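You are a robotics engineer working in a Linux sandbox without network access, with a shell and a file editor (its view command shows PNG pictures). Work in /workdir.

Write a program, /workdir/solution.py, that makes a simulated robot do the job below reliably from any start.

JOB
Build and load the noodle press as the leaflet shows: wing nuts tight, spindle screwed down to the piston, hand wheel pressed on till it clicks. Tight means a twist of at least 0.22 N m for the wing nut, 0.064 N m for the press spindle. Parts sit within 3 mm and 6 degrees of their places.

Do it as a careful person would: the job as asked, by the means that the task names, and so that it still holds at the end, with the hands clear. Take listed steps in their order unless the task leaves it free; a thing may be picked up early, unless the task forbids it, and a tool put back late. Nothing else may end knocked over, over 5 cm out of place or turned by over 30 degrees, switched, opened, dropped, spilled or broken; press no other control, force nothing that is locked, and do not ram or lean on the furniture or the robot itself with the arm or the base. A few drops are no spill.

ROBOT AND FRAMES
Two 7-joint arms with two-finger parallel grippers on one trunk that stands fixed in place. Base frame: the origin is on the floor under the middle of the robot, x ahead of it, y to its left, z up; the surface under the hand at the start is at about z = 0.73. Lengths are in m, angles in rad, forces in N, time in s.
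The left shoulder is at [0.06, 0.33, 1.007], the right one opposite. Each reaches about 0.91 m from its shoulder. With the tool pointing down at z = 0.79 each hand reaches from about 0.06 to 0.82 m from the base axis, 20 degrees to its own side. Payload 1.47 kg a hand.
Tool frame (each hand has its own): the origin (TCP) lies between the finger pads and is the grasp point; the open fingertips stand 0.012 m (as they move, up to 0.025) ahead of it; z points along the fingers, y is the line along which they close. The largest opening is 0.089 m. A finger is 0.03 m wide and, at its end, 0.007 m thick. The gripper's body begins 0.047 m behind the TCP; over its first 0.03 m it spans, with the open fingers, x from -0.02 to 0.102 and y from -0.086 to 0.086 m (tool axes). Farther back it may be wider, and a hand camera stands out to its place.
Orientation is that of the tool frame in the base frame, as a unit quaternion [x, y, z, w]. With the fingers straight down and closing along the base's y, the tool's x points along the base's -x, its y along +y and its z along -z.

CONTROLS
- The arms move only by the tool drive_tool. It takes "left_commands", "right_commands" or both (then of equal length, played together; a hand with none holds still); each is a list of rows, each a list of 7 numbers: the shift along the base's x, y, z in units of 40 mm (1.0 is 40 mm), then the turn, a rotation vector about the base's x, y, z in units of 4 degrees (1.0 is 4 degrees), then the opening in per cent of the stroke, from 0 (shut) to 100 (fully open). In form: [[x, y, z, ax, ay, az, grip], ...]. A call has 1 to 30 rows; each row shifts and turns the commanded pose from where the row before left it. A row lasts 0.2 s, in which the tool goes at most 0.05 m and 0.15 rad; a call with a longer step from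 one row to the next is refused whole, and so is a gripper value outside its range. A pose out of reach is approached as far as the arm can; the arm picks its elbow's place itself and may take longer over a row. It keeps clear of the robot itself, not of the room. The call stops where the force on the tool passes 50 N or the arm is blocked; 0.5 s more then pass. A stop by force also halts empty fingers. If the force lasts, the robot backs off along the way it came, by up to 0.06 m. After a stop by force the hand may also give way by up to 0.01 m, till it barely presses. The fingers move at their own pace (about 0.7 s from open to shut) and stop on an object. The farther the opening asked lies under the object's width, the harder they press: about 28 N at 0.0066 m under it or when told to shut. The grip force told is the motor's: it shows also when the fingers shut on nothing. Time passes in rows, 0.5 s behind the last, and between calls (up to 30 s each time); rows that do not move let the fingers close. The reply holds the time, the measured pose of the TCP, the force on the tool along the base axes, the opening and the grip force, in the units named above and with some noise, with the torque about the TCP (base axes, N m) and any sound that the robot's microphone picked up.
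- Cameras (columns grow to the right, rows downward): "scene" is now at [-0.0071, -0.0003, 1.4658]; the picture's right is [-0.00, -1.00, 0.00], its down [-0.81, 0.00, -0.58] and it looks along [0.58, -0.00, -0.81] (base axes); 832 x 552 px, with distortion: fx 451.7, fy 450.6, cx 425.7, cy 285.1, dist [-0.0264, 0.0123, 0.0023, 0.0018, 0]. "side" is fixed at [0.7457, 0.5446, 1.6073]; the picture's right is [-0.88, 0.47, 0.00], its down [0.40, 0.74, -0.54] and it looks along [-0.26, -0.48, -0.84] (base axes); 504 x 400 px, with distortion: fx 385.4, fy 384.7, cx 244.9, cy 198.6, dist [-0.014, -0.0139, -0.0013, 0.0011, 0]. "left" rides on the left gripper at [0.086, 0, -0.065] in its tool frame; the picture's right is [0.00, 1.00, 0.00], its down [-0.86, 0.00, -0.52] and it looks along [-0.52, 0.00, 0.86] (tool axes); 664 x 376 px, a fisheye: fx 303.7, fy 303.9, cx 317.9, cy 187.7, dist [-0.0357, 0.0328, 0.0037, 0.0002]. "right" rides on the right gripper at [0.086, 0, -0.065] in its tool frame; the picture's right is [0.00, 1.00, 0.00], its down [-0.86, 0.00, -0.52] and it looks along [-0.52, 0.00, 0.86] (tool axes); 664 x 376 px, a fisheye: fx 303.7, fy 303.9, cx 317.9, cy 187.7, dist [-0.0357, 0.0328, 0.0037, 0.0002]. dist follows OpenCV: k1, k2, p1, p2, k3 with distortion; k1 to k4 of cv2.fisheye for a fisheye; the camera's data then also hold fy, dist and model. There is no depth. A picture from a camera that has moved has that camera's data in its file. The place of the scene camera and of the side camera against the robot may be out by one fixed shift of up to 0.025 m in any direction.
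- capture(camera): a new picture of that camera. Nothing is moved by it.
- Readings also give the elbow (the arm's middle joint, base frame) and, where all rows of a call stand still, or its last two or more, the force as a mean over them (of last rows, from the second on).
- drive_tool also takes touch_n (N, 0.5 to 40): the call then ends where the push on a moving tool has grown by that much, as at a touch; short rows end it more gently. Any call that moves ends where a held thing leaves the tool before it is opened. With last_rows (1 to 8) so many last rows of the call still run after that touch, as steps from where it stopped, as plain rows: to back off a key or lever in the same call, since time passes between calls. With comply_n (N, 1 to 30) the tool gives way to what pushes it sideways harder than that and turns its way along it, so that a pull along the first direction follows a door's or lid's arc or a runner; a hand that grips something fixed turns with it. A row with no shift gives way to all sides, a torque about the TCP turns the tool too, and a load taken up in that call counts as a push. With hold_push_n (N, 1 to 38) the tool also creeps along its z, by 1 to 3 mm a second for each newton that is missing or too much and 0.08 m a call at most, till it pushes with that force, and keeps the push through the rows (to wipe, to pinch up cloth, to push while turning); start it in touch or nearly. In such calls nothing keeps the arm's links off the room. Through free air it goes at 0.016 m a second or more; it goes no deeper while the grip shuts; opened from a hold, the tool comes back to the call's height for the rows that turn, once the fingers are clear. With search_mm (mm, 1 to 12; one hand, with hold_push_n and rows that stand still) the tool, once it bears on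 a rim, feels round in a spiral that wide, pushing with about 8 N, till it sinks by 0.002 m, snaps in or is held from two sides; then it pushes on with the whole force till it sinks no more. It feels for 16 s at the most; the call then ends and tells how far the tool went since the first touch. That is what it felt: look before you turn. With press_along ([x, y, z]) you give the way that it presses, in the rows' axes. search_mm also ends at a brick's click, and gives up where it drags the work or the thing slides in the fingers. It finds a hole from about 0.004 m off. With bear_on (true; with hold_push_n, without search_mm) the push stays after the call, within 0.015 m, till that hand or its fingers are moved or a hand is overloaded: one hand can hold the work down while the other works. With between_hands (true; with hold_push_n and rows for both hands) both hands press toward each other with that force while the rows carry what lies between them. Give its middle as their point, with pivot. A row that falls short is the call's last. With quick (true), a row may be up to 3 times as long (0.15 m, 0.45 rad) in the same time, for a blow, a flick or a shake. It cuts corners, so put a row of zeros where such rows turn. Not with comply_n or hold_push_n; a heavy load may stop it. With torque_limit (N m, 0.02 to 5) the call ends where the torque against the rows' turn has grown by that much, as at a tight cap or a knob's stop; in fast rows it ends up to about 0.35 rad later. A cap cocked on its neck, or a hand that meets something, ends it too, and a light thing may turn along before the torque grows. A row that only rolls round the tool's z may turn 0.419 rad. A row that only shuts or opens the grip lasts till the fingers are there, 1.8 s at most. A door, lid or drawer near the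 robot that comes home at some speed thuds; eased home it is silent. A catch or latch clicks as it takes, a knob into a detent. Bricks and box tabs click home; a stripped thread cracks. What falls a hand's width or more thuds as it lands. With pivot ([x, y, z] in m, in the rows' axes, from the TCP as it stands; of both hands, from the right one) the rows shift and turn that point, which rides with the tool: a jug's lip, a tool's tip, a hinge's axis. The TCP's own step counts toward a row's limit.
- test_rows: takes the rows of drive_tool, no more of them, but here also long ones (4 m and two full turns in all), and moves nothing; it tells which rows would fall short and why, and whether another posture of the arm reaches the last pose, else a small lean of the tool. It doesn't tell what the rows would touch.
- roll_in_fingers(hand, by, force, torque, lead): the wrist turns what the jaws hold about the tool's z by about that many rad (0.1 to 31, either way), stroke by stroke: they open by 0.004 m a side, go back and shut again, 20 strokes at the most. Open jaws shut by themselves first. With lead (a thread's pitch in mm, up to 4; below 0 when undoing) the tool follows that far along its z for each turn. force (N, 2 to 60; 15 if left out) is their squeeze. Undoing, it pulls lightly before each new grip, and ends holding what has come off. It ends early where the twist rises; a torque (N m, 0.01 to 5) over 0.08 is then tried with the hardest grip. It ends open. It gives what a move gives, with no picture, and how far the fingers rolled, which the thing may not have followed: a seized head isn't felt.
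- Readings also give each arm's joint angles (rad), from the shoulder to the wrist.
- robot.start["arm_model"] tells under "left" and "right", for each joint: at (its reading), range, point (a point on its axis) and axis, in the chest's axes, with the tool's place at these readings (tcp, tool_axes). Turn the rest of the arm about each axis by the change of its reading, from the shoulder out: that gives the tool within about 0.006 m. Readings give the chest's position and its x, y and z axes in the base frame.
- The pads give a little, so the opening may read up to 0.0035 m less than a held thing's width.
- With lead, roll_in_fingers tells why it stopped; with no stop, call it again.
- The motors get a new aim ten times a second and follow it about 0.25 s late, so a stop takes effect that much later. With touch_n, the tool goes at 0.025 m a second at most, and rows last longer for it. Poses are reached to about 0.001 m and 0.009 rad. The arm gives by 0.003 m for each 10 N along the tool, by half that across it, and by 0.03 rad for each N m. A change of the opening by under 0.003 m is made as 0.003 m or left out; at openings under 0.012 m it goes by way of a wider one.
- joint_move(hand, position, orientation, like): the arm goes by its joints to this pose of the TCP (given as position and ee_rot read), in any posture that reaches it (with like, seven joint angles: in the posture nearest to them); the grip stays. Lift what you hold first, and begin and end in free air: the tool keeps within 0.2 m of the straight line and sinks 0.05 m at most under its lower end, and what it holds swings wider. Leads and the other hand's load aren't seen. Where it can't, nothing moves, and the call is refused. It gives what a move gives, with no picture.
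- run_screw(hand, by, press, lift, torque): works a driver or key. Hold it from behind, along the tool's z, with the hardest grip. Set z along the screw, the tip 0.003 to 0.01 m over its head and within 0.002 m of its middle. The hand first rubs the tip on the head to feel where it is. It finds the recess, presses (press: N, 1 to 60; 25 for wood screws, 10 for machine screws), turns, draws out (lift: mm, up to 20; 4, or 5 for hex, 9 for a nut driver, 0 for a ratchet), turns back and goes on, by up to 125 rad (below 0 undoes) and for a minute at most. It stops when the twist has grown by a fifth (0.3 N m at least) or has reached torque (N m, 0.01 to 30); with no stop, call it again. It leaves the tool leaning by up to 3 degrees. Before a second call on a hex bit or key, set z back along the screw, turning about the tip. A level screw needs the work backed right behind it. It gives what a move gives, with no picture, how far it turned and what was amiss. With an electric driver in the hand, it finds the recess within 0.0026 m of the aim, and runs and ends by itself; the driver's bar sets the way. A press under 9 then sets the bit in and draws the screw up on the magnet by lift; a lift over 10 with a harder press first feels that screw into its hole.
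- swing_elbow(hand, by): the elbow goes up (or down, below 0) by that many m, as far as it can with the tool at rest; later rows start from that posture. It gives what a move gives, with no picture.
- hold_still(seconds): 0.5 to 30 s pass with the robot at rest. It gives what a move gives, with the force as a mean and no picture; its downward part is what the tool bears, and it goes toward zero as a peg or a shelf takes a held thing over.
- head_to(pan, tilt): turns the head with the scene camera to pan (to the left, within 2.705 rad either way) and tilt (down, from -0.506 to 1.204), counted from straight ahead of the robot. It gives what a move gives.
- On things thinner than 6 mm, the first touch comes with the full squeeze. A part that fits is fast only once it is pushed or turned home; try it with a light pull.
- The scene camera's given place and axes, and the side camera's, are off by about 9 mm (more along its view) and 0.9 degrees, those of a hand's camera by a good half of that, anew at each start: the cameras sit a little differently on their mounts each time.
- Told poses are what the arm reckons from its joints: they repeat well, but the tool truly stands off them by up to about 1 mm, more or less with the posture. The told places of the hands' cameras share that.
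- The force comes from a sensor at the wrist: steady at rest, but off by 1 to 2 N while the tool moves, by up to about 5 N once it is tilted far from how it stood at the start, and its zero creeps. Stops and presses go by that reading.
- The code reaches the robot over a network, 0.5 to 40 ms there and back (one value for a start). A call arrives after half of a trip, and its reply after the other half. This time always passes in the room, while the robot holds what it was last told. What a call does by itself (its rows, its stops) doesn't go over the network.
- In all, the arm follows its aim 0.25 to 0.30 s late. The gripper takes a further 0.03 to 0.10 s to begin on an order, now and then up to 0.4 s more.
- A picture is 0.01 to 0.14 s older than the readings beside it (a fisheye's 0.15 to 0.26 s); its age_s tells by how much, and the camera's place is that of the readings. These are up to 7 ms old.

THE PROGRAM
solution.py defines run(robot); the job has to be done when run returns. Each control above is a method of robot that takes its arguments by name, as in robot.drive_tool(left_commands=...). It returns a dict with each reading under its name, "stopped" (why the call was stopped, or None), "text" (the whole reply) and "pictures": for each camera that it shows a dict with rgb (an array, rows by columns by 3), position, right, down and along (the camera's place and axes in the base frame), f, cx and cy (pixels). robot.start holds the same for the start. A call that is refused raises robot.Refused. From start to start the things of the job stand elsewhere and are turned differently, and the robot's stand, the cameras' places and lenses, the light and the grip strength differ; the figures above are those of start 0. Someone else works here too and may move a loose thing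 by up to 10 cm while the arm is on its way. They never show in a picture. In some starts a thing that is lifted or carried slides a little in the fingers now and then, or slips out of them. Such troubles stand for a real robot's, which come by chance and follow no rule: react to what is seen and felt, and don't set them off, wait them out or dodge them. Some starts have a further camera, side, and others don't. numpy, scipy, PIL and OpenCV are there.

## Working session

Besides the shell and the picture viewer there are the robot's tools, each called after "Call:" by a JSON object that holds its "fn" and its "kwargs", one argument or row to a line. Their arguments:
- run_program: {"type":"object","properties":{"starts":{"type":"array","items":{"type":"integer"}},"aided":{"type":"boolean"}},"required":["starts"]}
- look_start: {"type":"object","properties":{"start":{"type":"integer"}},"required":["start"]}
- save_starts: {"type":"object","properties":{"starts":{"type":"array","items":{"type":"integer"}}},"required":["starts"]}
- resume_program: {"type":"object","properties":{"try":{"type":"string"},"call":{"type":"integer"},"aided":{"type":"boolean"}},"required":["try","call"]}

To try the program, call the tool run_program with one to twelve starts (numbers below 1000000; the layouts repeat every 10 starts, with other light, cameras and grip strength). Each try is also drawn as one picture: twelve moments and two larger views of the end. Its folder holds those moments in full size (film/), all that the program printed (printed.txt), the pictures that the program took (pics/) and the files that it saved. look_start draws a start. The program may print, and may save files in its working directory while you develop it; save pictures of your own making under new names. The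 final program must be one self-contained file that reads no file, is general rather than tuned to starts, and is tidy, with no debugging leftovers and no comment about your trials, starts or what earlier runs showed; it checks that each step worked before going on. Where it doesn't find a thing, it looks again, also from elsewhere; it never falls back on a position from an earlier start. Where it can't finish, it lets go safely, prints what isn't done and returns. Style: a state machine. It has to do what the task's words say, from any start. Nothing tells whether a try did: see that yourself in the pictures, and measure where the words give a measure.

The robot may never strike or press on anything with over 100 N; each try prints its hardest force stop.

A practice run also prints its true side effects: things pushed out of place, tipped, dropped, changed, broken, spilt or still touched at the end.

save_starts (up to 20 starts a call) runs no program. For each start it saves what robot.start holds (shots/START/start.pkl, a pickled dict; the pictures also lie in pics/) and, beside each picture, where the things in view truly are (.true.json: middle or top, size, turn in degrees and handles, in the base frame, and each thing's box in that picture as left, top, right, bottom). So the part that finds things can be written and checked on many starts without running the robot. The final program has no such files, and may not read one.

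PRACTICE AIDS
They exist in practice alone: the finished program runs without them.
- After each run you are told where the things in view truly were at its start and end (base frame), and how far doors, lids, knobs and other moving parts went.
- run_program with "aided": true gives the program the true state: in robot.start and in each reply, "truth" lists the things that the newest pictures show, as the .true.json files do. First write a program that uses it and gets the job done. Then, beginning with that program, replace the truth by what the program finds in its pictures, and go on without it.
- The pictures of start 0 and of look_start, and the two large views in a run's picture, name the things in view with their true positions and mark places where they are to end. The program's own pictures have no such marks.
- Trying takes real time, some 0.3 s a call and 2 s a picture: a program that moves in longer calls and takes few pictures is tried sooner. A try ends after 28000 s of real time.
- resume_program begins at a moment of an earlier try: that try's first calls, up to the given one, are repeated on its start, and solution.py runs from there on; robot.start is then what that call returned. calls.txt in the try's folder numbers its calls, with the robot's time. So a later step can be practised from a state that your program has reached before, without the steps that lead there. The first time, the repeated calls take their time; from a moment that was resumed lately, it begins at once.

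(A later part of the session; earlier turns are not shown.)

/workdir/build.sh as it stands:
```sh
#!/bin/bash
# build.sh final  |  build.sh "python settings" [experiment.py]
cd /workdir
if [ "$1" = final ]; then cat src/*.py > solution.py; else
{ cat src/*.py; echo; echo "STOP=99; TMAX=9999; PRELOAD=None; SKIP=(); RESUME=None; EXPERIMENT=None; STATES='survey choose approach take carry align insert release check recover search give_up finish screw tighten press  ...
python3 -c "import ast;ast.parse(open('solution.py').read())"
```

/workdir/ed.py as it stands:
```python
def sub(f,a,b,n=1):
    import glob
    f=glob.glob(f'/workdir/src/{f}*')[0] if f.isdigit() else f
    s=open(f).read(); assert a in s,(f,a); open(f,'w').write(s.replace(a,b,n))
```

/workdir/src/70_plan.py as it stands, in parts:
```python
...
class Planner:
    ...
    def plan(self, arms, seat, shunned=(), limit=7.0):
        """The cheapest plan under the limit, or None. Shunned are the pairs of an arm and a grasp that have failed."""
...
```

```bash
cd /workdir; for s in 1 4; do grep -a ^PRINT runs/028_start$s/log.txt; done; grep -a -A8 '^drag' runs/028_start1/log.txt | cut -c1-260 | head -60
```

```text
PRINT wing nut want [-6.95 39.39  0.  ] got [ 43.88 -49.53   0.  ] tilt 8.537736462515939e-07 False
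PRINT piston want [40.  0.  0.] got [29.88  0.44  0.  ] tilt 0.0 False
PRINT black die want [-30.64 -25.71   0.  ] got [-26.39 -21.19   0.  ] tilt 0.0 False
PRINT short pillar want [-40.   0.   0.] got [-13.59  -0.34   0.  ] tilt 0.0 False
PRINT spindle want [-37.59 -13.68   0.  ] got [-20.15  -9.19   0.25] tilt 100.78509766744246 False
PRINT wing nut want [-37.59 -13.68   0.  ] got [-28.36   3.89  -4.17] tilt 126.81216925505265 False
PRINT piston want [30.64 25.71  0.  ] got [28.25 23.33  0.  ] tilt 0.0 False
PRINT black die want [-30.64 -25.71   0.  ] got [-26.11 -22.73   0.  ] tilt 0.0 False
PRINT short pillar want [-37.59  13.68   0.  ] got [-31.33   6.74 -13.84] tilt 88.87578659203625 False
PRINT spindle want [-20.   -34.64   0.  ] got [-20.   -34.64   0.  ] tilt 80.38275854483348 True
drag [0] bowl #49
  #50 t134  r n8  [0.4816, -0.294, 0.7799] F [0.4, -0.24, -0.2] T [0.05, 0.04, 0.0] w 0.0 20.1 q [ 25  12 -20   8  -1] 
  #51 t138  r n16 {'touch_n': 2.5} [0.4817, -0.2932, 0.7698] F [0.2, -0.4, -0.3] T [0.06, 0.02, 0.0] w 0.0 20.3 q [ 25  14 -19   9  -1] 
  #52 t141  r n14 {'hold_push_n': 3.5, 'press_along': [-0.0, -0.0, -1.0]} [0.4752, -0.2532, 0.7548] F [1.1, -1.5, 2.0] T [0.03, 0.07, 0.02] w 0.0 20.1 q [ 28  16 -17  10   3] 
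  #53 t144  r n13  [0.4737, -0.2528, 0.8283] F [0.36, -0.16, -0.11] T [0.02, 0.08, 0.0] w 0.0 20.2 q [ 30   4 -19   2   9] 
search [0] bowl #53
  #54 t149  r n24  [0.4588, -0.3108, 0.9792] F [0.24, -0.3, -0.35] T [0.05, 0.07, 0.01] w 0.0887 0.1 q [ 16 -14 -12  -3 122] 
  #55 capture
  #56 t153  r n15  [0.5011, -0.3114, 0.9801] F [0.28, -0.15, -0.22] T [0.03, 0.02, 0.0] w 0.0887 0.0 q [ 19  -6 -16  -2  70] 
--
drag [0] bowl #69
  #70 t184  l n8  [0.5504, 0.3342, 0.7826] F [0.16, -0.36, -0.19] T [0.06, 0.02, -0.01] w 0.0 22.7 q [-14  21  14  -9   6] 
  #71 t186  l n16 {'touch_n': 2.5} [0.55, 0.3342, 0.7781] F [0.1, -0.7, 0.1] T [0.1, 0.02, -0.01] w 0.0 22.6 q [-14  22  14  -9   6] stopped in row 10 (left hand): the force on the tool changed by as muc
  #72 t190  l n14 {'hold_push_n': 3.5, 'press_along': [-0.0, -0.0, -1.0]} [0.5912, 0.3346, 0.778] F [-2.2, -0.3, 5.2] T [0.04, 0.14, -0.01] w 0.0 22.0 q [-13  28  13 -10   6] 
  #73 t192  l n10  [0.5895, 0.3336, 0.8313] F [-0.02, -0.44, 0.09] T [0.06, -0.02, -0.01] w 0.0 22.5 q [-14  21  14  -7   5] 
search [0] bowl #73
  #74 t198  l n25  [0.561, 0.2919, 0.9778] F [0.05, -0.24, 0.06] T [0.01, 0.01, -0.01] w 0.0887 0.2 q [ -23    7   28   -4 -118] 
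  #75 capture
  #76 t201  l n14  [0.603, 0.2852, 0.9791] F [0.18, -0.29, 0.11] T [0.04, 0.01, 0.0] w 0.0887 0.0 q [-16  15  24  -6 -66] 
--
drag [0] bowl #89
  #90 t228  r n8  [0.4365, -0.156, 0.7822] F [0.24, -0.32, -0.1] T [0.06, 0.02, 0.0] w 0.0 22.6 q [14 10 11 -3 -3] 
  #91 t230  r n16 {'touch_n': 2.5} [0.4366, -0.1558, 0.7786] F [0.2, 0.0, 0.1] T [0.0, 0.03, 0.0] w 0.0 23.2 q [14 10 10 -3 -3] stopped in row 7 (right hand): the force on the tool changed by as muc
  #92 t234  r n14 {'hold_push_n': 3.5, 'press_along': [-0.0, -0.0, -1.0]} [0.4074, -0.1814, 0.7786] F [1.1, 0.8, 2.2] T [0.03, 0.01, 0.01] w 0.0 23.3 q [12  5 10 -1 -6] 
  #93 t236  r n10  [0.4069, -0.1817, 0.8312] F [0.32, -0.27, -0.11] T [0.02, 0.06, -0.01] w 0.0 23.0 q [13 -4 11  1 -7] 
search [0] bowl #93
  #94 t242  r n26  [0.3759, -0.2314, 0.9796] F [0.3, -0.29, -0.38] T [0.05, 0.03, 0.0] w 0.0887 0.0 q [ -7 -30  21  11 107] 
  #95 capture
  #96 t245  r n14  [0.4171, -0.2213, 0.9789] F [0.21, -0.19, -0.22] T [0.02, -0.02, 0.0] w 0.0887 0.1 q [  0 -19  15   5  63] 
--
drag [0] bowl #110
  #111 t276  l n8  [0.4529, 0.0701, 0.8077] F [0.38, -0.42, 0.25] T [0.04, 0.03, 0.0] w 0.0 22.4 q [26 15  8 -3  6] 
  #112 t278  l n15 {'touch_n': 2.5} [0.4534, 0.0698, 0.8038] F [0.0, -0.2, 0.8] T [0.03, 0.01, -0.01] w 0.0 22.4 q [26 15  8 -3  6] stopped in row 10 (left hand): the force on the tool changed by as muc
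  #113 t282  l n14 {'hold_push_n': 3.5, 'press_along': [-0.0, -0.0, -1.0]} [0.415, 0.069, 0.8081] F [0.6, -0.4, 6.1] T [0.0, -0.07, 0.01] w 0.0 22.4 q [27 10  9 -2  8] 
  #114 t284  l n10  [0.4121, 0.0707, 0.8555] F [0.01, -0.36, 0.32] T [0.05, 0.04, -0.01] w 0.0 22.7 q [27  3 10 -1  7] 
search [0] bowl #114
  #115 t291  l n26  [0.3606, 0.0535, 0.9806] F [0.04, -0.2, 0.42] T [0.06, 0.01, -0.01] w 0.0887 0.1 q [  34  -12    8    2 -121] 
  #116 capture
  #117 t294  l n14  [0.3894, 0.0229, 0.9807] F [0.12, -0.19, 0.41] T [0.03, 0.0, 0.0] w 0.0887 0.1 q [ 31  -4  12   1 -70] 
--
drag [0] bowl #131
  #132 t324  r n8  [0.6966, -0.0504, 0.7858] F [0.28, -0.18, -0.43] T [0.04, 0.0, 0.0] w 0.0 20.1 q [ 16  56  21 -43   6] 
  #133 t327  r n15 {'touch_n': 2.5} [0.6963, -0.0506, 0.7827] F [0.7, -0.7, 0.7] T [0.0, -0.01, -0.01] w 0.0 20.2 q [ 16  56  21 -43   6] stopped in row 9 (right hand): the force on the tool changed by as muc
  #134 t330  r n13 {'hold_push_n': 3.5, 'press_along': [-0.0, -0.0, -1.0]} [0.6597, -0.062, 0.7802] F [0.2, 0.2, 0.3] T [0.05, 0.08, -0.01] w 0.0 20.3 q [ 14  48  21 -44  10] 
  #135 t332  r n11  [0.6469, -0.0503, 0.8336] F [0.15, -0.32, -0.51] T [0.03, 0.0, 0.0] w 0.0 20.4 q [ 15  42  23 -41   9] 
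search [0] bowl #135
  #136 t339  r n30  [0.6594, -0.1268, 0.9808] F [0.13, -0.3, -0.18] T [0.03, 0.04, 0.0] w 0.0887 0.0 q [ 14  34   7  -4 123] 
  #137 t340  r n2  [0.6593, -0.1268, 0.9807] F [0.21, -0.19, -0.2] T [0.04, 0.03, 0.0] w 0.0887 0.1 q [ 14  34   7  -4 123] 
  #138 capture
```

```bash
cd /workdir && for s in 1 4; do grep -a 'found' runs/028_start$s/log.txt | head -1 | cut -c1-1500;  grep -a 'found' runs/028_start$s/log.txt | tail -1 | cut -c1-400; done; ls runs/028_start1/pics | tail -5; cat mont.py | head -20
```

```text
  found [('leaflet', '', [0.877, -0.016, 0.873], 0), ('base', '', [0.569, -0.02, 0.818], 0), ('stand', '', [0.724, -0.298, 0.75], 0), ('yoke', '', [0.692, -0.046, 0.736], 0), ('bridge', '', [0.768, -0.021, 0.74], 0), ('bowl', '', [0.55, 0.2, 0.744], 0), ('sieve', '', [0.313, 0.135, 0.749], 0), ('brass die', '', [0.425, -0.049, 0.742], 0), ('copper die', '', [0.585, -0.309, 0.742], 0), ('black die', '', [0.416, -0.156, 0.742], 0), ('wheel', '', [0.581, -0.209, 0.737], 0), ('seal', '', [0.714, -0.26, 0.756], 0), ('barrel', '', [0.694, 0.458, 0.755], 0), ('long pillar', '', [0.725, 0.325, 0.765], 0), ('long pillar', '', [0.783, 0.345, 0.765], 0), ('short pillar', '', [0.448, 0.07, 0.755], 0), ('short pillar', '', [0.393, 0.23, 0.755], 0), ('piston', '', [0.55, 0.334, 0.742], 0), ('dough', '', [0.696, 0.115, 0.754], 0), ('wing nut', '', [0.489, -0.305, 0.741], 0), ('wing nut', '', [0.43, -0.343, 0.741], 0), ('spindle', '', [0.709, -0.065, 0.748], 100)] cpu 38.5
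  found [('spindle', '', [0.688, -0.074, 0.749], 101)] cpu 7.5
  found [('leaflet', '', [0.877, -0.019, 0.873], 0), ('base', '', [0.464, -0.093, 0.818], 0), ('stand', '', [0.721, -0.284, 0.75], 0), ('yoke', '', [0.684, -0.07, 0.736], 0), ('bridge', '', [0.768, -0.019, 0.74], 0), ('bowl', '', [0.393, 0.251, 0.744], 0), ('sieve', '', [0.59, 0.108, 0.749], 0), ('brass die', '', [0.525, -0.265, 0.742], 0), ('copper die', '', [0.384, -0.306, 0.742], 0), ('black die', '', [0.467, -0.387, 0.742], 0), ('wheel', '', [0.598, -0.368, 0.737], 0), ('seal', '', [0.721, -0.244, 0.756], 0), ('barrel', '', [0.374, 0.104, 0.755], 0), ('long pillar', '', [0.574, 0.332, 0.765], 0), ('long pillar', '', [0.601, 0.197, 0.765], 0), ('short pillar', '', [0.723, 0.435, 0.755], 0), ('short pillar', '', [0.517, 0.052, 0.755], 0), ('piston', '', [0.626, 0.34, 0.742], 0), ('dough', '', [0.831, 0.278, 0.754], 0), ('wing nut', '', [0.378, -0.218, 0.741], 0), ('wing nut', '', [0.573, -0.202, 0.741], 0), ('spindle', '', [0.83, -0.267, 0.74], 80)] cpu 37.4
  found [('spindle', 'MISSING', [0.81, -0.301, 0.74], 80)] cpu 11.6
172_right.png
174_right.json
174_right.png
176_right.json
176_right.png
import sys
from PIL import Image, ImageDraw
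out=sys.argv[1]; cols=int(sys.argv[2]); sc=float(sys.argv[3]); fs=sys.argv[4:]
ims=[Image.open(f).convert('RGB') for f in fs]
ims=[i.resize((int(i.width*sc),int(i.height*sc)),Image.LANCZOS) for i in ims]
w=max(i.width for i in ims);h=max(i.height for i in ims)
W=Image.new('RGB',(w*cols,h*((len(ims)+cols-1)//cols)))
for k,i in enumerate(ims):
    ImageDraw.Draw(i).text((3,3),fs[k].split('/')[-1],fill=(255,0,255))
    W.paste(i,((k%cols)*w,(k//cols)*h))
W.save(out)
```

View /workdir/runs/028_start1/film.png

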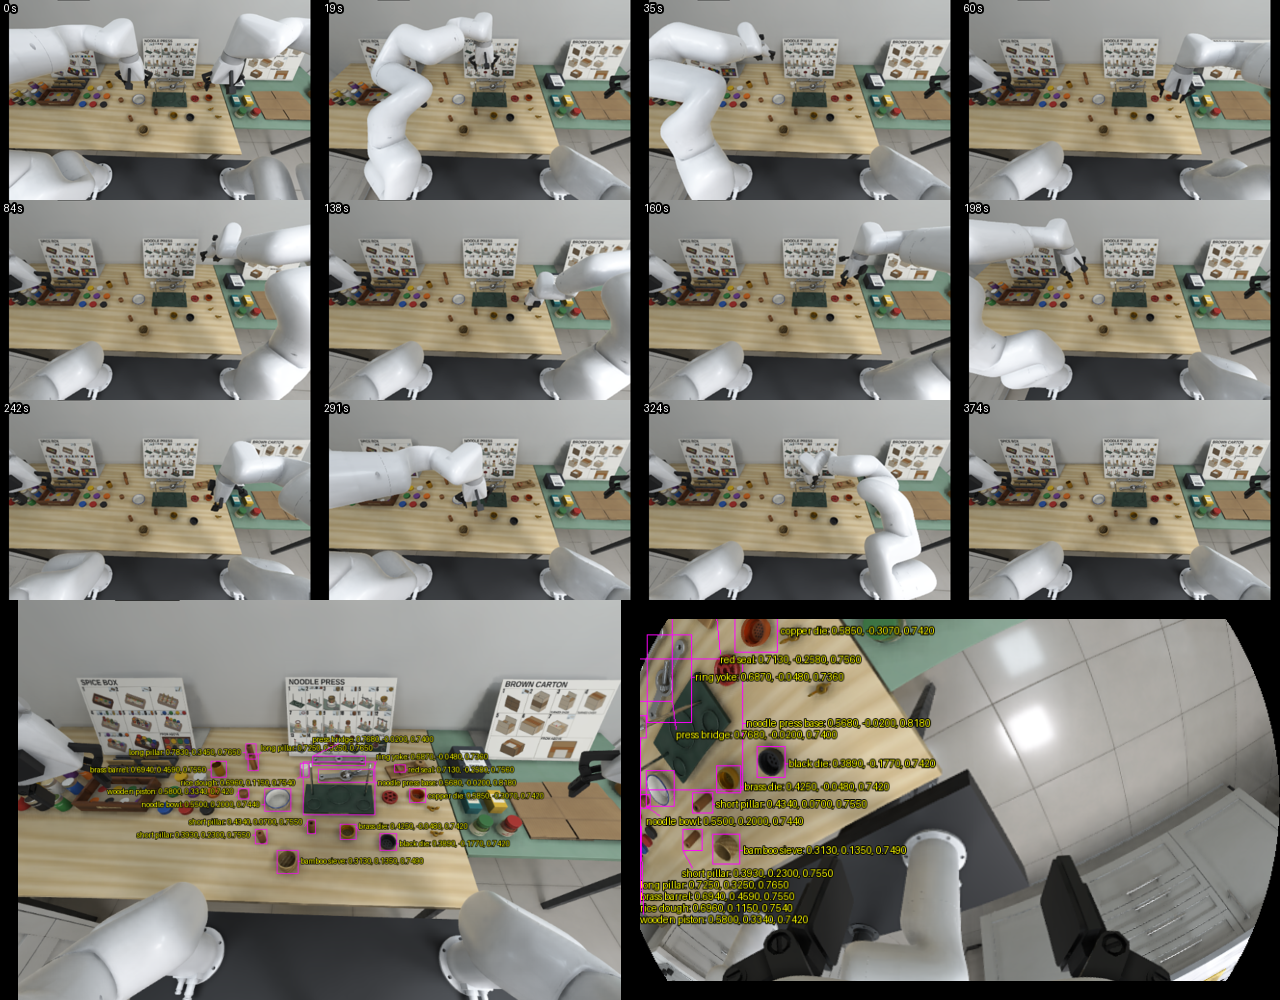

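```bash
cd /workdir && ls runs/028_start4/pics/*.png | tail -7; python3 mont.py tmp/a.png 2 1 $(ls runs/028_start4/pics/*.png | tail -7 | head -6); tail -32 runs/028_start4/log.txt | cut -c1-220
```

```text
runs/028_start4/pics/160_right.png
runs/028_start4/pics/168_right.png
runs/028_start4/pics/170_right.png
runs/028_start4/pics/172_right.png
runs/028_start4/pics/174_right.png
runs/028_start4/pics/176_right.png
runs/028_start4/pics/178_right.png
approach [0] bowl #128
  #129 t326  l n22  [0.2996, 0.5003, 1.1004] F [-0.43, -0.43, -0.09] T [0.06, -0.04, -0.02] w 0.0884 0.1 q [ -9 -37 -17 -10   7] 
  #130 t328  r n3  [0.3009, -0.5002, 1.0998] F [-0.14, -0.41, 0.06] T [0.07, -0.02, -0.01] w 0.0 20.0 q [-46 -36   7   5 -11] 
  #131 t334  r n27  [0.7909, -0.2858, 0.854] F [0.31, -0.08, -0.21] T [0.04, 0.0, -0.01] w 0.0 19.7 q [-11  47  21 -23 -74] 
  #132 capture
    fit spindle 0.39 d [ 0.3  -2.75 -3.89] rot [-2.91  1.31 -1.16] at [0.8476, -0.2368, 0.7298]
drag [0] bowl #132
  #133 t336  r n8  [0.8147, -0.2859, 0.7868] F [0.32, -0.23, -0.24] T [0.05, 0.07, 0.0] w 0.0 19.9 q [ -5  59  16 -26 -72] 
  #134 t338  r n16 {'touch_n': 2.5} [0.8149, -0.2857, 0.7835] F [0.2, 0.0, 0.6] T [0.04, 0.06, 0.0] w 0.0 19.6 q [ -5  60  16 -26 -71] stopped in row 9 (right hand): the force on the tool changed by as muc
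  #135 t341  r n13 {'hold_push_n': 3.5, 'press_along': [-0.0, -0.0, -1.0]} [0.7941, -0.3188, 0.777] F [0.5, -0.4, -0.3] T [0.06, 0.07, 0.0] w 0.0 19.9 q [-10  55  16 -27 -72] 
  #136 t344  r n11  [0.778, -0.3146, 0.833] F [0.4, -0.05, -0.28] T [-0.03, 0.05, -0.04] w 0.0 19.9 q [-11  47  18 -25 -72] 
search [0] bowl #136
  #137 t350  r n30  [0.7223, -0.3402, 0.9606] F [0.0, 0.3, -0.1] T [-0.03, -0.03, 0.0] w 0.0889 0.0 q [  6  39 -11   7  86] 
  #138 t353  r n10  [0.7123, -0.3447, 0.9802] F [-0.09, -0.19, 0.1] T [0.03, -0.01, -0.01] w 0.0889 0.0 q [  8  40 -17  11 116] 
  #139 capture
  #140 t356  r n14  [0.7351, -0.3499, 0.9803] F [-0.23, -0.22, 0.1] T [0.06, -0.01, 0.0] w 0.0889 0.2 q [ 1 49 -8  6 69] 
  #141 capture
  #142 t360  r n15  [0.7341, -0.3218, 0.9804] F [-0.23, -0.24, 0.01] T [0.04, -0.05, -0.01] w 0.0889 0.1 q [ 1 48 -1  1 23] 
  #143 capture
  #144 t363  r n14  [0.7324, -0.2821, 0.9798] F [-0.2, -0.19, 0.06] T [0.06, -0.02, -0.01] w 0.0889 0.0 q [  1  48   7  -5 -21] 
  #145 capture
  #146 t367  r n14  [0.7321, -0.2548, 0.9801] F [-0.12, -0.26, 0.02] T [0.01, -0.02, -0.01] w 0.0889 0.2 q [  1  50  14 -11 -67] 
  #147 capture
  #148 t370  r n14  [0.7099, -0.2624, 0.9803] F [-0.12, -0.23, 0.15] T [0.02, -0.02, -0.01] w 0.0889 0.1 q [  -6   42   23  -15 -115] 
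  #149 capture
    fit spindle 0.03 d [-6.75 -1.39 -1.94] rot [-7.89  4.83  3.67] at [0.8206, -0.2701, 0.7317]
    fit spindle 0.03 d [-9.43  0.81  8.13] rot [-7.73  3.8  -1.38] at [0.8179, -0.2679, 0.7418]
  found [('spindle', 'MISSING', [0.81, -0.301, 0.74], 80)] cpu 11.6
PRINT spindle want [-20.   -34.64   0.  ] got [-20.   -34.64   0.  ] tilt 80.38275854483348 True
finish [0] bowl #149
  #150 t388  r n30  [0.3003, -0.4997, 1.0989] F [0.0, 0.1, -0.5] T [-0.02, 0.01, -0.02] w 0.0889 0.1 q [-44 -36   6   3  -9] 
  #151 t389  r n4  [0.3003, -0.4997, 1.0988] F [-0.05, -0.06, 0.03] T [0.02, -0.04, -0.02] w 0.0889 0.1 q [-44 -36   6   3  -9] 
```

View /workdir/tmp/a.png

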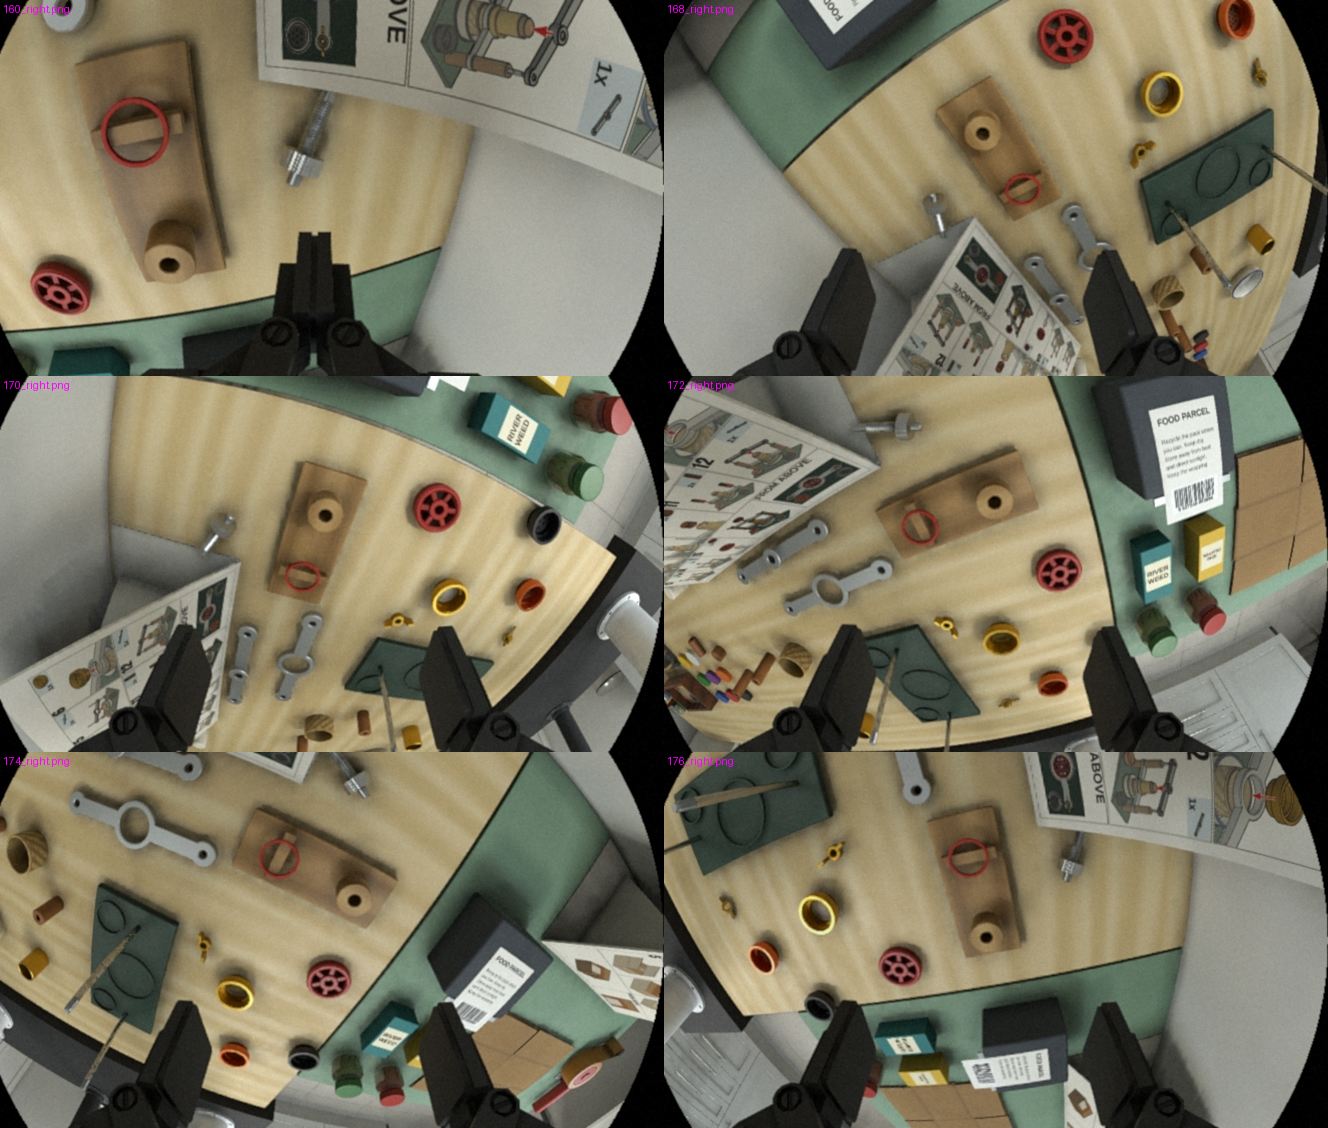

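```bash
cd /workdir && cat > /tmp/e1.py <<'E'
from ed import sub
sub('90', "        plan.thing.pose, arm.aim = plan.leave.part, arm.pose\n", "        arm.aim = arm.pose\n")
E
PYTHONPATH=$PYTHONPATH:/workdir python3 /tmp/e1.py; ./build.sh "TMAX=3000"
```

```text
(no output)
```

Call:
{"fn": "run_program", "kwargs": {
  "starts": [60,61,62,63,64,65,66,67,68,69]
}}

```text
start 60: the program ran to its end; ended at 1463 s after 702 calls; force stops 0; side effects: none; picture: runs/029_start60/film.png
truly, at the start (base frame, m): noodle press base middle [0.456, 0.031, 0.818], turned 1.0 degrees; noodle bowl middle [0.58, 0.177, 0.744], turned -83.0 degrees; bamboo sieve middle [0.555, 0.314, 0.749], turned -61.0 degrees; short pillar middle [0.665, 0.088, 0.755], turned -99.0 degrees; long pillar middle [0.428, 0.248, 0.765], turned -55.0 degrees; short pillar middle [0.765, 0.251, 0.755], turned 142.0 degrees; long pillar middle [0.374, 0.172, 0.765], turned 70.0 degrees; ring yoke middle [0.69, -0.053, 0.736], turned -90.0 degrees; press bridge middle [0.768, -0.02, 0.74], turned -90.0 degrees; brass die middle [0.414, -0.338, 0.742], turned 101.0 degrees; copper die middle [0.55, -0.33, 0.742], turned 149.0 degrees; black die middle [0.597, -0.16, 0.742], turned 90.0 degrees; red seal middle [0.717, -0.232, 0.756], turned -87.0 degrees; brass barrel middle [0.637, 0.324, 0.755], turned 178.0 degrees; rice dough middle [0.904, 0.259, 0.754], turned -66.0 degrees; wooden piston middle [0.728, 0.381, 0.742], turned 96.0 degrees
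truly, at the end (base frame, m): noodle press base middle [0.456, 0.031, 0.818], turned 1.0 degrees; noodle bowl middle [0.457, 0.043, 0.758], turned -67.0 degrees; bamboo sieve middle [0.457, 0.043, 0.767], turned -91.0 degrees; short pillar middle [0.362, 0.043, 0.769], turned -170.0 degrees; long pillar middle [0.552, 0.044, 0.841], turned -69.0 degrees; short pillar middle [0.552, 0.045, 0.769], turned 32.0 degrees; long pillar middle [0.362, 0.042, 0.841], turned 56.0 degrees; ring yoke middle [0.456, 0.044, 0.8], turned 1.0 degrees; press bridge middle [0.457, 0.044, 0.886], turned 0.0 degrees; brass die middle [0.456, 0.044, 0.806], turned 147.0 degrees; copper die middle [0.369, -0.002, 0.756], turned -150.0 degrees; black die middle [0.545, 0.0, 0.756], turned 121.0 degrees; red seal middle [0.457, 0.045, 0.808], turned -111.0 degrees; brass barrel middle [0.456, 0.044, 0.835], turned 148.0 degrees; rice dough middle [0.456, 0.045, 0.822], turned -121.0 degrees; wooden piston middle [0.456, 0.045, 0.858], turned 76.0 degrees
done 19 t 1462.9 cpu 93 MB 258

start 61: the program ran to its end; ended at 1775 s after 886 calls; force stops 0; side effects: none; picture: runs/029_start61/film.png
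truly, at the start (base frame, m): noodle press base middle [0.568, -0.02, 0.818], turned -90.0 degrees; noodle bowl middle [0.55, 0.2, 0.744], turned -111.0 degrees; bamboo sieve middle [0.313, 0.135, 0.749], turned -74.0 degrees; short pillar middle [0.393, 0.23, 0.755], turned -13.0 degrees; long pillar middle [0.783, 0.345, 0.765], turned 30.0 degrees; short pillar middle [0.447, 0.07, 0.755], turned 80.0 degrees; long pillar middle [0.725, 0.325, 0.765], turned -58.0 degrees; ring yoke middle [0.691, -0.045, 0.736], turned 98.0 degrees; press bridge middle [0.768, -0.02, 0.74], turned -90.0 degrees; brass die middle [0.425, -0.048, 0.742], turned -71.0 degrees; copper die middle [0.585, -0.307, 0.742], turned -142.0 degrees; black die middle [0.415, -0.155, 0.742], turned -141.0 degrees; red seal middle [0.713, -0.258, 0.756], turned -75.0 degrees; brass barrel middle [0.694, 0.459, 0.755], turned -30.0 degrees; rice dough middle [0.696, 0.115, 0.754], turned 16.0 degrees; wooden piston middle [0.55, 0.334, 0.742], turned 165.0 degrees
truly, at the end (base frame, m): noodle press base middle [0.568, -0.02, 0.818], turned -90.0 degrees; noodle bowl middle [0.581, -0.021, 0.758], turned -23.0 degrees; bamboo sieve middle [0.581, -0.02, 0.767], turned -105.0 degrees; short pillar middle [0.581, -0.115, 0.769], turned -7.0 degrees; long pillar middle [0.58, -0.115, 0.841], turned -116.0 degrees; short pillar middle [0.581, 0.076, 0.769], turned 60.0 degrees; long pillar middle [0.582, 0.075, 0.841], turned -91.0 degrees; ring yoke middle [0.581, -0.02, 0.8], turned -90.0 degrees; press bridge middle [0.581, -0.02, 0.886], turned -90.0 degrees; brass die middle [0.581, -0.021, 0.806], turned -86.0 degrees; copper die middle [0.536, 0.069, 0.756], turned -173.0 degrees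; black die middle [0.535, -0.109, 0.756], turned -50.0 degrees; red seal middle [0.581, -0.02, 0.808], turned 46.0 degrees; brass barrel middle [0.581, -0.021, 0.835], turned -77.0 degrees; rice dough middle [0.582, -0.02, 0.822], turned 8.0 degrees; wooden piston middle [0.581, -0.02, 0.858], turned 137.0 degrees
done 19 t 1774.6 cpu 129 MB 259

start 62: the program ran to its end; ended at 1509 s after 746 calls; force stops 0; side effects: none; picture: runs/029_start62/film.png
truly, at the start (base frame, m): noodle press base middle [0.56, -0.063, 0.818], turned -88.0 degrees; noodle bowl middle [0.33, 0.102, 0.744], turned -74.0 degrees; bamboo sieve middle [0.44, 0.366, 0.749], turned -87.0 degrees; short pillar middle [0.584, 0.129, 0.755], turned -59.0 degrees; long pillar middle [0.578, 0.208, 0.765], turned -27.0 degrees; short pillar middle [0.866, 0.302, 0.755], turned 169.0 degrees; long pillar middle [0.489, 0.255, 0.765], turned -165.0 degrees; ring yoke middle [0.689, -0.014, 0.736], turned -88.0 degrees; press bridge middle [0.761, 0.036, 0.74], turned -93.0 degrees; brass die middle [0.413, -0.098, 0.742], turned -148.0 degrees; copper die middle [0.485, -0.362, 0.742], turned -24.0 degrees; black die middle [0.564, -0.278, 0.742], turned 16.0 degrees; red seal middle [0.721, -0.245, 0.756], turned -90.0 degrees; brass barrel middle [0.585, 0.325, 0.755], turned -7.0 degrees; rice dough middle [0.627, 0.385, 0.754], turned 40.0 degrees; wooden piston middle [0.737, 0.341, 0.742], turned -125.0 degrees
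truly, at the end (base frame, m): noodle press base middle [0.559, -0.063, 0.818], turned -88.0 degrees; noodle bowl middle [0.573, -0.064, 0.758], turned -178.0 degrees; bamboo sieve middle [0.572, -0.063, 0.767], turned -127.0 degrees; short pillar middle [0.569, 0.032, 0.769], turned 53.0 degrees; long pillar middle [0.569, 0.032, 0.841], turned -37.0 degrees; short pillar middle [0.575, -0.158, 0.769], turned 161.0 degrees; long pillar middle [0.575, -0.157, 0.841], turned -133.0 degrees; ring yoke middle [0.572, -0.063, 0.8], turned 92.0 degrees; press bridge middle [0.572, -0.063, 0.886], turned -89.0 degrees; brass die middle [0.572, -0.063, 0.806], turned -145.0 degrees; copper die middle [0.524, 0.023, 0.756], turned 22.0 degrees; black die middle [0.529, -0.153, 0.756], turned 43.0 degrees; red seal middle [0.572, -0.062, 0.808], turned -130.0 degrees; brass barrel middle [0.573, -0.063, 0.835], turned -65.0 degrees; rice dough middle [0.571, -0.063, 0.822], turned -10.0 degrees; wooden piston middle [0.573, -0.063, 0.858], turned -168.0 degrees
done 19 t 1509.1 cpu 94 MB 259

start 63: the program ran to its end; ended at 1567 s after 777 calls; force stops 0; side effects: none; picture: runs/029_start63/film.png
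truly, at the start (base frame, m): noodle press base middle [0.461, 0.093, 0.818], turned 10.0 degrees; noodle bowl middle [0.414, 0.28, 0.744], turned 59.0 degrees; bamboo sieve middle [0.536, 0.267, 0.749], turned -99.0 degrees; short pillar middle [0.744, 0.477, 0.755], turned 32.0 degrees; long pillar middle [0.83, 0.326, 0.765], turned 124.0 degrees; short pillar middle [0.599, 0.312, 0.755], turned 179.0 degrees; long pillar middle [0.78, 0.364, 0.765], turned -146.0 degrees; ring yoke middle [0.7, -0.008, 0.736], turned -90.0 degrees; press bridge middle [0.768, 0.03, 0.74], turned -90.0 degrees; brass die middle [0.59, -0.067, 0.742], turned 89.0 degrees; copper die middle [0.294, -0.195, 0.742], turned -22.0 degrees; black die middle [0.501, -0.066, 0.742], turned 150.0 degrees; red seal middle [0.718, -0.22, 0.756], turned -87.0 degrees; brass barrel middle [0.651, 0.238, 0.755], turned 66.0 degrees; rice dough middle [0.568, 0.441, 0.754], turned 123.0 degrees; wooden piston middle [0.656, 0.338, 0.742], turned 168.0 degrees
truly, at the end (base frame, m): noodle press base middle [0.461, 0.093, 0.818], turned 10.0 degrees; noodle bowl middle [0.459, 0.106, 0.758], turned 115.0 degrees; bamboo sieve middle [0.459, 0.105, 0.767], turned -119.0 degrees; short pillar middle [0.552, 0.123, 0.769], turned -92.0 degrees; long pillar middle [0.552, 0.123, 0.841], turned 119.0 degrees; short pillar middle [0.366, 0.089, 0.769], turned 11.0 degrees; long pillar middle [0.366, 0.089, 0.841], turned 90.0 degrees; ring yoke middle [0.46, 0.106, 0.8], turned 10.0 degrees; press bridge middle [0.459, 0.106, 0.886], turned 10.0 degrees; brass die middle [0.46, 0.106, 0.806], turned 85.0 degrees; copper die middle [0.38, 0.046, 0.756], turned 123.0 degrees; black die middle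 [0.554, 0.077, 0.756], turned -94.0 degrees; red seal middle [0.46, 0.106, 0.808], turned -111.0 degrees; brass barrel middle [0.459, 0.106, 0.835], turned 52.0 degrees; rice dough middle [0.459, 0.105, 0.822], turned 43.0 degrees; wooden piston middle [0.459, 0.106, 0.858], turned 134.0 degrees
done 19 t 1567.3 cpu 89 MB 258

start 64: the program ran to its end; ended at 1436 s after 696 calls; force stops 0; side effects: none; picture: runs/029_start64/film.png
truly, at the start (base frame, m): noodle press base middle [0.463, -0.094, 0.818], turned 178.0 degrees; noodle bowl middle [0.393, 0.25, 0.744], turned 4.0 degrees; bamboo sieve middle [0.59, 0.108, 0.749], turned 97.0 degrees; short pillar middle [0.516, 0.051, 0.755], turned -52.0 degrees; long pillar middle [0.574, 0.331, 0.765], turned -109.0 degrees; short pillar middle [0.723, 0.434, 0.755], turned 152.0 degrees; long pillar middle [0.601, 0.197, 0.765], turned 33.0 degrees; ring yoke middle [0.684, -0.071, 0.736], turned -89.0 degrees; press bridge middle [0.768, -0.02, 0.74], turned -90.0 degrees; brass die middle [0.525, -0.265, 0.742], turned 3.0 degrees; copper die middle [0.384, -0.306, 0.742], turned 78.0 degrees; black die middle [0.466, -0.387, 0.742], turned -120.0 degrees; red seal middle [0.721, -0.245, 0.756], turned -90.0 degrees; brass barrel middle [0.374, 0.104, 0.755], turned -31.0 degrees; rice dough middle [0.83, 0.276, 0.754], turned -128.0 degrees; wooden piston middle [0.626, 0.339, 0.742], turned -13.0 degrees
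truly, at the end (base frame, m): noodle press base middle [0.463, -0.094, 0.818], turned 178.0 degrees; noodle bowl middle [0.464, -0.107, 0.758], turned 63.0 degrees; bamboo sieve middle [0.464, -0.106, 0.767], turned 96.0 degrees; short pillar middle [0.558, -0.11, 0.769], turned -72.0 degrees; long pillar middle [0.368, -0.104, 0.841], turned -170.0 degrees; short pillar middle [0.368, -0.104, 0.769], turned 3.0 degrees; long pillar middle [0.558, -0.11, 0.841], turned -17.0 degrees; ring yoke middle [0.462, -0.107, 0.8], turned -2.0 degrees; press bridge middle [0.463, -0.107, 0.886], turned -2.0 degrees; brass die middle [0.463, -0.107, 0.806], turned 17.0 degrees; copper die middle [0.553, -0.065, 0.756], turned -59.0 degrees; black die middle [0.376, -0.059, 0.756], turned -92.0 degrees; red seal middle [0.462, -0.106, 0.808], turned -155.0 degrees; brass barrel middle [0.462, -0.107, 0.835], turned -63.0 degrees; rice dough middle [0.463, -0.106, 0.822], turned -144.0 degrees; wooden piston middle [0.463, -0.106, 0.858], turned -58.0 degrees
done 19 t 1436.0 cpu 93 MB 257

start 65: the program ran to its end; ended at 2053 s after 1002 calls; force stops 0; side effects: none; picture: runs/029_start65/film.png
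truly, at the start (base frame, m): noodle press base middle [0.438, -0.114, 0.818], turned -6.0 degrees; noodle bowl middle [0.376, 0.27, 0.744], turned -34.0 degrees; bamboo sieve middle [0.516, 0.209, 0.749], turned -165.0 degrees; short pillar middle [0.557, -0.005, 0.755], turned -72.0 degrees; long pillar middle [0.647, 0.262, 0.765], turned 83.0 degrees; short pillar middle [0.573, 0.139, 0.755], turned 83.0 degrees; long pillar middle [0.619, 0.396, 0.765], turned 165.0 degrees; ring yoke middle [0.688, 0.019, 0.736], turned -90.0 degrees; press bridge middle [0.767, 0.022, 0.74], turned -91.0 degrees; brass die middle [0.531, -0.238, 0.742], turned -93.0 degrees; copper die middle [0.507, -0.314, 0.742], turned -90.0 degrees; black die middle [0.622, -0.178, 0.742], turned -10.0 degrees; red seal middle [0.806, -0.195, 0.756], turned -118.0 degrees; brass barrel middle [0.736, 0.462, 0.755], turned -92.0 degrees; rice dough middle [0.764, 0.221, 0.754], turned -92.0 degrees; wooden piston middle [0.569, 0.3, 0.742], turned -116.0 degrees
truly, at the end (base frame, m): noodle press base middle [0.438, -0.114, 0.818], turned -6.0 degrees; noodle bowl middle [0.441, -0.101, 0.758], turned -55.0 degrees; bamboo sieve middle [0.44, -0.1, 0.767], turned 158.0 degrees; short pillar middle [0.345, -0.091, 0.769], turned -115.0 degrees; long pillar middle [0.345, -0.092, 0.841], turned 29.0 degrees; short pillar middle [0.534, -0.111, 0.769], turned -48.0 degrees; long pillar middle [0.534, -0.111, 0.841], turned 99.0 degrees; ring yoke middle [0.44, -0.101, 0.8], turned 174.0 degrees; press bridge middle [0.44, -0.101, 0.886], turned 174.0 degrees; brass die middle [0.44, -0.101, 0.806], turned 130.0 degrees; copper die middle [0.347, -0.138, 0.756], turned -21.0 degrees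; black die middle [0.523, -0.155, 0.756], turned 9.0 degrees; red seal middle [0.44, -0.1, 0.808], turned -37.0 degrees; brass barrel middle [0.44, -0.101, 0.835], turned -158.0 degrees; rice dough middle [0.44, -0.1, 0.822], turned -109.0 degrees; wooden piston middle [0.441, -0.101, 0.858], turned -171.0 degrees
done 19 t 2053.0 cpu 154 MB 277

start 66: the program ran to its end; ended at 1695 s after 818 calls; force stops 1, the hardest at 50 N; side effects: none; picture: runs/029_start66/film.png
truly, at the start (base frame, m): noodle press base middle [0.574, -0.014, 0.818], turned -89.0 degrees; noodle bowl middle [0.543, 0.194, 0.744], turned -99.0 degrees; bamboo sieve middle [0.533, 0.363, 0.749], turned 121.0 degrees; short pillar middle [0.415, 0.07, 0.755], turned -9.0 degrees; long pillar middle [0.805, 0.262, 0.765], turned -155.0 degrees; short pillar middle [0.659, 0.214, 0.755], turned 32.0 degrees; long pillar middle [0.361, 0.121, 0.765], turned 123.0 degrees; ring yoke middle [0.689, -0.029, 0.736], turned -90.0 degrees; press bridge middle [0.768, -0.02, 0.74], turned -90.0 degrees; brass die middle [0.437, -0.353, 0.742], turned 84.0 degrees; copper die middle [0.36, -0.264, 0.742], turned 33.0 degrees; black die middle [0.377, -0.159, 0.742], turned 123.0 degrees; red seal middle [0.732, -0.243, 0.756], turned -101.0 degrees; brass barrel middle [0.634, 0.31, 0.755], turned -114.0 degrees; rice dough middle [0.652, 0.152, 0.754], turned -96.0 degrees; wooden piston middle [0.746, 0.172, 0.742], turned -6.0 degrees
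truly, at the end (base frame, m): noodle press base middle [0.574, -0.014, 0.818], turned -89.0 degrees; noodle bowl middle [0.586, -0.015, 0.758], turned 172.0 degrees; bamboo sieve middle [0.586, -0.014, 0.767], turned 92.0 degrees; short pillar middle [0.589, -0.109, 0.769], turned -11.0 degrees; long pillar middle [0.589, -0.108, 0.841], turned 143.0 degrees; short pillar middle [0.584, 0.08, 0.769], turned 111.0 degrees; long pillar middle [0.584, 0.081, 0.841], turned 121.0 degrees; ring yoke middle [0.587, -0.015, 0.8], turned 91.0 degrees; press bridge middle [0.586, -0.014, 0.886], turned -89.0 degrees; brass die middle [0.586, -0.015, 0.806], turned 113.0 degrees; copper die middle [0.539, 0.074, 0.756], turned 76.0 degrees; black die middle [0.544, -0.103, 0.756], turned -146.0 degrees; red seal middle [0.586, -0.014, 0.808], turned -150.0 degrees; brass barrel middle [0.586, -0.014, 0.835], turned -143.0 degrees; rice dough middle [0.586, -0.015, 0.822], turned -112.0 degrees; wooden piston middle [0.585, -0.015, 0.858], turned -95.0 degrees
done 19 t 1694.8 cpu 129 MB 258

start 67: the program ran to its end; ended at 1575 s after 766 calls; force stops 0; side effects: none; picture: runs/029_start67/film.png
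truly, at the start (base frame, m): noodle press base middle [0.551, 0.048, 0.818], turned -85.0 degrees; noodle bowl middle [0.445, 0.281, 0.744], turned -176.0 degrees; bamboo sieve middle [0.581, 0.412, 0.749], turned 83.0 degrees; short pillar middle [0.677, 0.478, 0.755], turned -28.0 degrees; long pillar middle [0.413, 0.054, 0.765], turned 80.0 degrees; short pillar middle [0.802, 0.317, 0.755], turned -62.0 degrees; long pillar middle [0.511, 0.411, 0.765], turned -160.0 degrees; ring yoke middle [0.688, 0.058, 0.736], turned -91.0 degrees; press bridge middle [0.763, 0.032, 0.74], turned -91.0 degrees; brass die middle [0.518, -0.262, 0.742], turned 90.0 degrees; copper die middle [0.774, -0.369, 0.742], turned -96.0 degrees; black die middle [0.388, -0.11, 0.742], turned -53.0 degrees; red seal middle [0.726, -0.191, 0.756], turned -93.0 degrees; brass barrel middle [0.679, 0.268, 0.755], turned 56.0 degrees; rice dough middle [0.747, 0.267, 0.754], turned 78.0 degrees; wooden piston middle [0.739, 0.43, 0.742], turned 169.0 degrees
truly, at the end (base frame, m): noodle press base middle [0.551, 0.048, 0.818], turned -85.0 degrees; noodle bowl middle [0.564, 0.05, 0.758], turned -80.0 degrees; bamboo sieve middle [0.563, 0.049, 0.767], turned 44.0 degrees; short pillar middle [0.572, -0.046, 0.769], turned -82.0 degrees; long pillar middle [0.556, 0.143, 0.841], turned 99.0 degrees; short pillar middle [0.556, 0.144, 0.769], turned -121.0 degrees; long pillar middle [0.571, -0.046, 0.841], turned 139.0 degrees; ring yoke middle [0.564, 0.049, 0.8], turned -85.0 degrees; press bridge middle [0.564, 0.049, 0.886], turned -86.0 degrees; brass die middle [0.563, 0.05, 0.806], turned 111.0 degrees; copper die middle [0.512, 0.133, 0.756], turned 29.0 degrees; black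 die middle [0.526, -0.043, 0.756], turned -138.0 degrees; red seal middle [0.564, 0.05, 0.808], turned -70.0 degrees; brass barrel middle [0.563, 0.05, 0.835], turned 30.0 degrees; rice dough middle [0.564, 0.051, 0.822], turned 24.0 degrees; wooden piston middle [0.562, 0.05, 0.858], turned 114.0 degrees
done 19 t 1574.8 cpu 101 MB 260

start 68: the program ran to its end; ended at 1902 s after 845 calls; force stops 0; side effects: none; picture: runs/029_start68/film.png
truly, at the start (base frame, m): noodle press base middle [0.519, -0.115, 0.818], turned -90.0 degrees; noodle bowl middle [0.754, 0.315, 0.744], turned -147.0 degrees; bamboo sieve middle [0.607, 0.205, 0.749], turned -129.0 degrees; short pillar middle [0.396, 0.113, 0.755], turned 63.0 degrees; long pillar middle [0.422, -0.017, 0.765], turned -105.0 degrees; short pillar middle [0.73, 0.217, 0.755], turned 41.0 degrees; long pillar middle [0.461, 0.145, 0.765], turned -150.0 degrees; ring yoke middle [0.668, -0.066, 0.736], turned -96.0 degrees; press bridge middle [0.768, -0.12, 0.74], turned -90.0 degrees; brass die middle [0.381, -0.416, 0.742], turned -147.0 degrees; copper die middle [0.624, -0.37, 0.742], turned -111.0 degrees; black die middle [0.38, -0.284, 0.742], turned -61.0 degrees; red seal middle [0.721, -0.345, 0.756], turned -90.0 degrees; brass barrel middle [0.697, 0.141, 0.755], turned -159.0 degrees; rice dough middle [0.575, 0.117, 0.754], turned -26.0 degrees; wooden piston middle [0.333, 0.166, 0.742], turned 52.0 degrees
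truly, at the end (base frame, m): noodle press base middle [0.519, -0.115, 0.818], turned -90.0 degrees; noodle bowl middle [0.53, -0.115, 0.758], turned 138.0 degrees; bamboo sieve middle [0.531, -0.115, 0.767], turned -158.0 degrees; short pillar middle [0.531, -0.02, 0.769], turned -105.0 degrees; long pillar middle [0.531, -0.02, 0.841], turned -109.0 degrees; short pillar middle [0.532, -0.21, 0.769], turned 0.0 degrees; long pillar middle [0.532, -0.21, 0.841], turned -178.0 degrees; ring yoke middle [0.532, -0.116, 0.8], turned -90.0 degrees; press bridge middle [0.532, -0.116, 0.886], turned -90.0 degrees; brass die middle [0.532, -0.116, 0.806], turned -100.0 degrees; copper die middle [0.485, -0.028, 0.756], turned -140.0 degrees; black die middle [0.487, -0.204, 0.756], turned 44.0 degrees; red seal middle [0.533, -0.116, 0.808], turned 45.0 degrees; brass barrel middle [0.532, -0.116, 0.835], turned 172.0 degrees; rice dough middle [0.532, -0.117, 0.822], turned -41.0 degrees; wooden piston middle [0.532, -0.116, 0.858], turned 18.0 degrees
done 16 t 1901.7 cpu 308 MB 312

start 69: the program ran to its end; ended at 1417 s after 675 calls; force stops 0; side effects: none; picture: runs/029_start69/film.png
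truly, at the start (base frame, m): noodle press base middle [0.568, -0.02, 0.818], turned -90.0 degrees; noodle bowl middle [0.378, 0.286, 0.744], turned 107.0 degrees; bamboo sieve middle [0.779, 0.362, 0.749], turned -104.0 degrees; short pillar middle [0.479, 0.203, 0.755], turned -131.0 degrees; long pillar middle [0.509, 0.315, 0.765], turned 85.0 degrees; short pillar middle [0.609, 0.367, 0.755], turned -19.0 degrees; long pillar middle [0.584, 0.217, 0.765], turned 164.0 degrees; ring yoke middle [0.692, -0.029, 0.736], turned -93.0 degrees; press bridge middle [0.763, -0.023, 0.74], turned -88.0 degrees; brass die middle [0.469, -0.237, 0.742], turned -79.0 degrees; copper die middle [0.383, -0.208, 0.742], turned 80.0 degrees; black die middle [0.408, -0.326, 0.742], turned -164.0 degrees; red seal middle [0.732, -0.232, 0.756], turned -84.0 degrees; brass barrel middle [0.61, 0.283, 0.755], turned -163.0 degrees; rice dough middle [0.7, 0.122, 0.754], turned -136.0 degrees; wooden piston middle [0.4, 0.077, 0.742], turned 6.0 degrees
truly, at the end (base frame, m): noodle press base middle [0.568, -0.02, 0.818], turned -90.0 degrees; noodle bowl middle [0.581, -0.019, 0.758], turned -118.0 degrees; bamboo sieve middle [0.582, -0.019, 0.767], turned -164.0 degrees; short pillar middle [0.581, 0.076, 0.769], turned -174.0 degrees; long pillar middle [0.581, -0.114, 0.841], turned -5.0 degrees; short pillar middle [0.581, -0.114, 0.769], turned 36.0 degrees; long pillar middle [0.581, 0.076, 0.841], turned 151.0 degrees; ring yoke middle [0.581, -0.02, 0.8], turned 90.0 degrees; press bridge middle [0.581, -0.019, 0.886], turned -90.0 degrees; brass die middle [0.582, -0.021, 0.806], turned -64.0 degrees; copper die middle [0.536, 0.068, 0.756], turned 125.0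 degrees; black die middle [0.536, -0.108, 0.756], turned 131.0 degrees; red seal middle [0.583, -0.021, 0.808], turned -137.0 degrees; brass barrel middle [0.582, -0.021, 0.835], turned 137.0 degrees; rice dough middle [0.582, -0.023, 0.822], turned -155.0 degrees; wooden piston middle [0.581, -0.021, 0.858], turned 2.0 degrees
done 19 t 1416.5 cpu 93 MB 258
```

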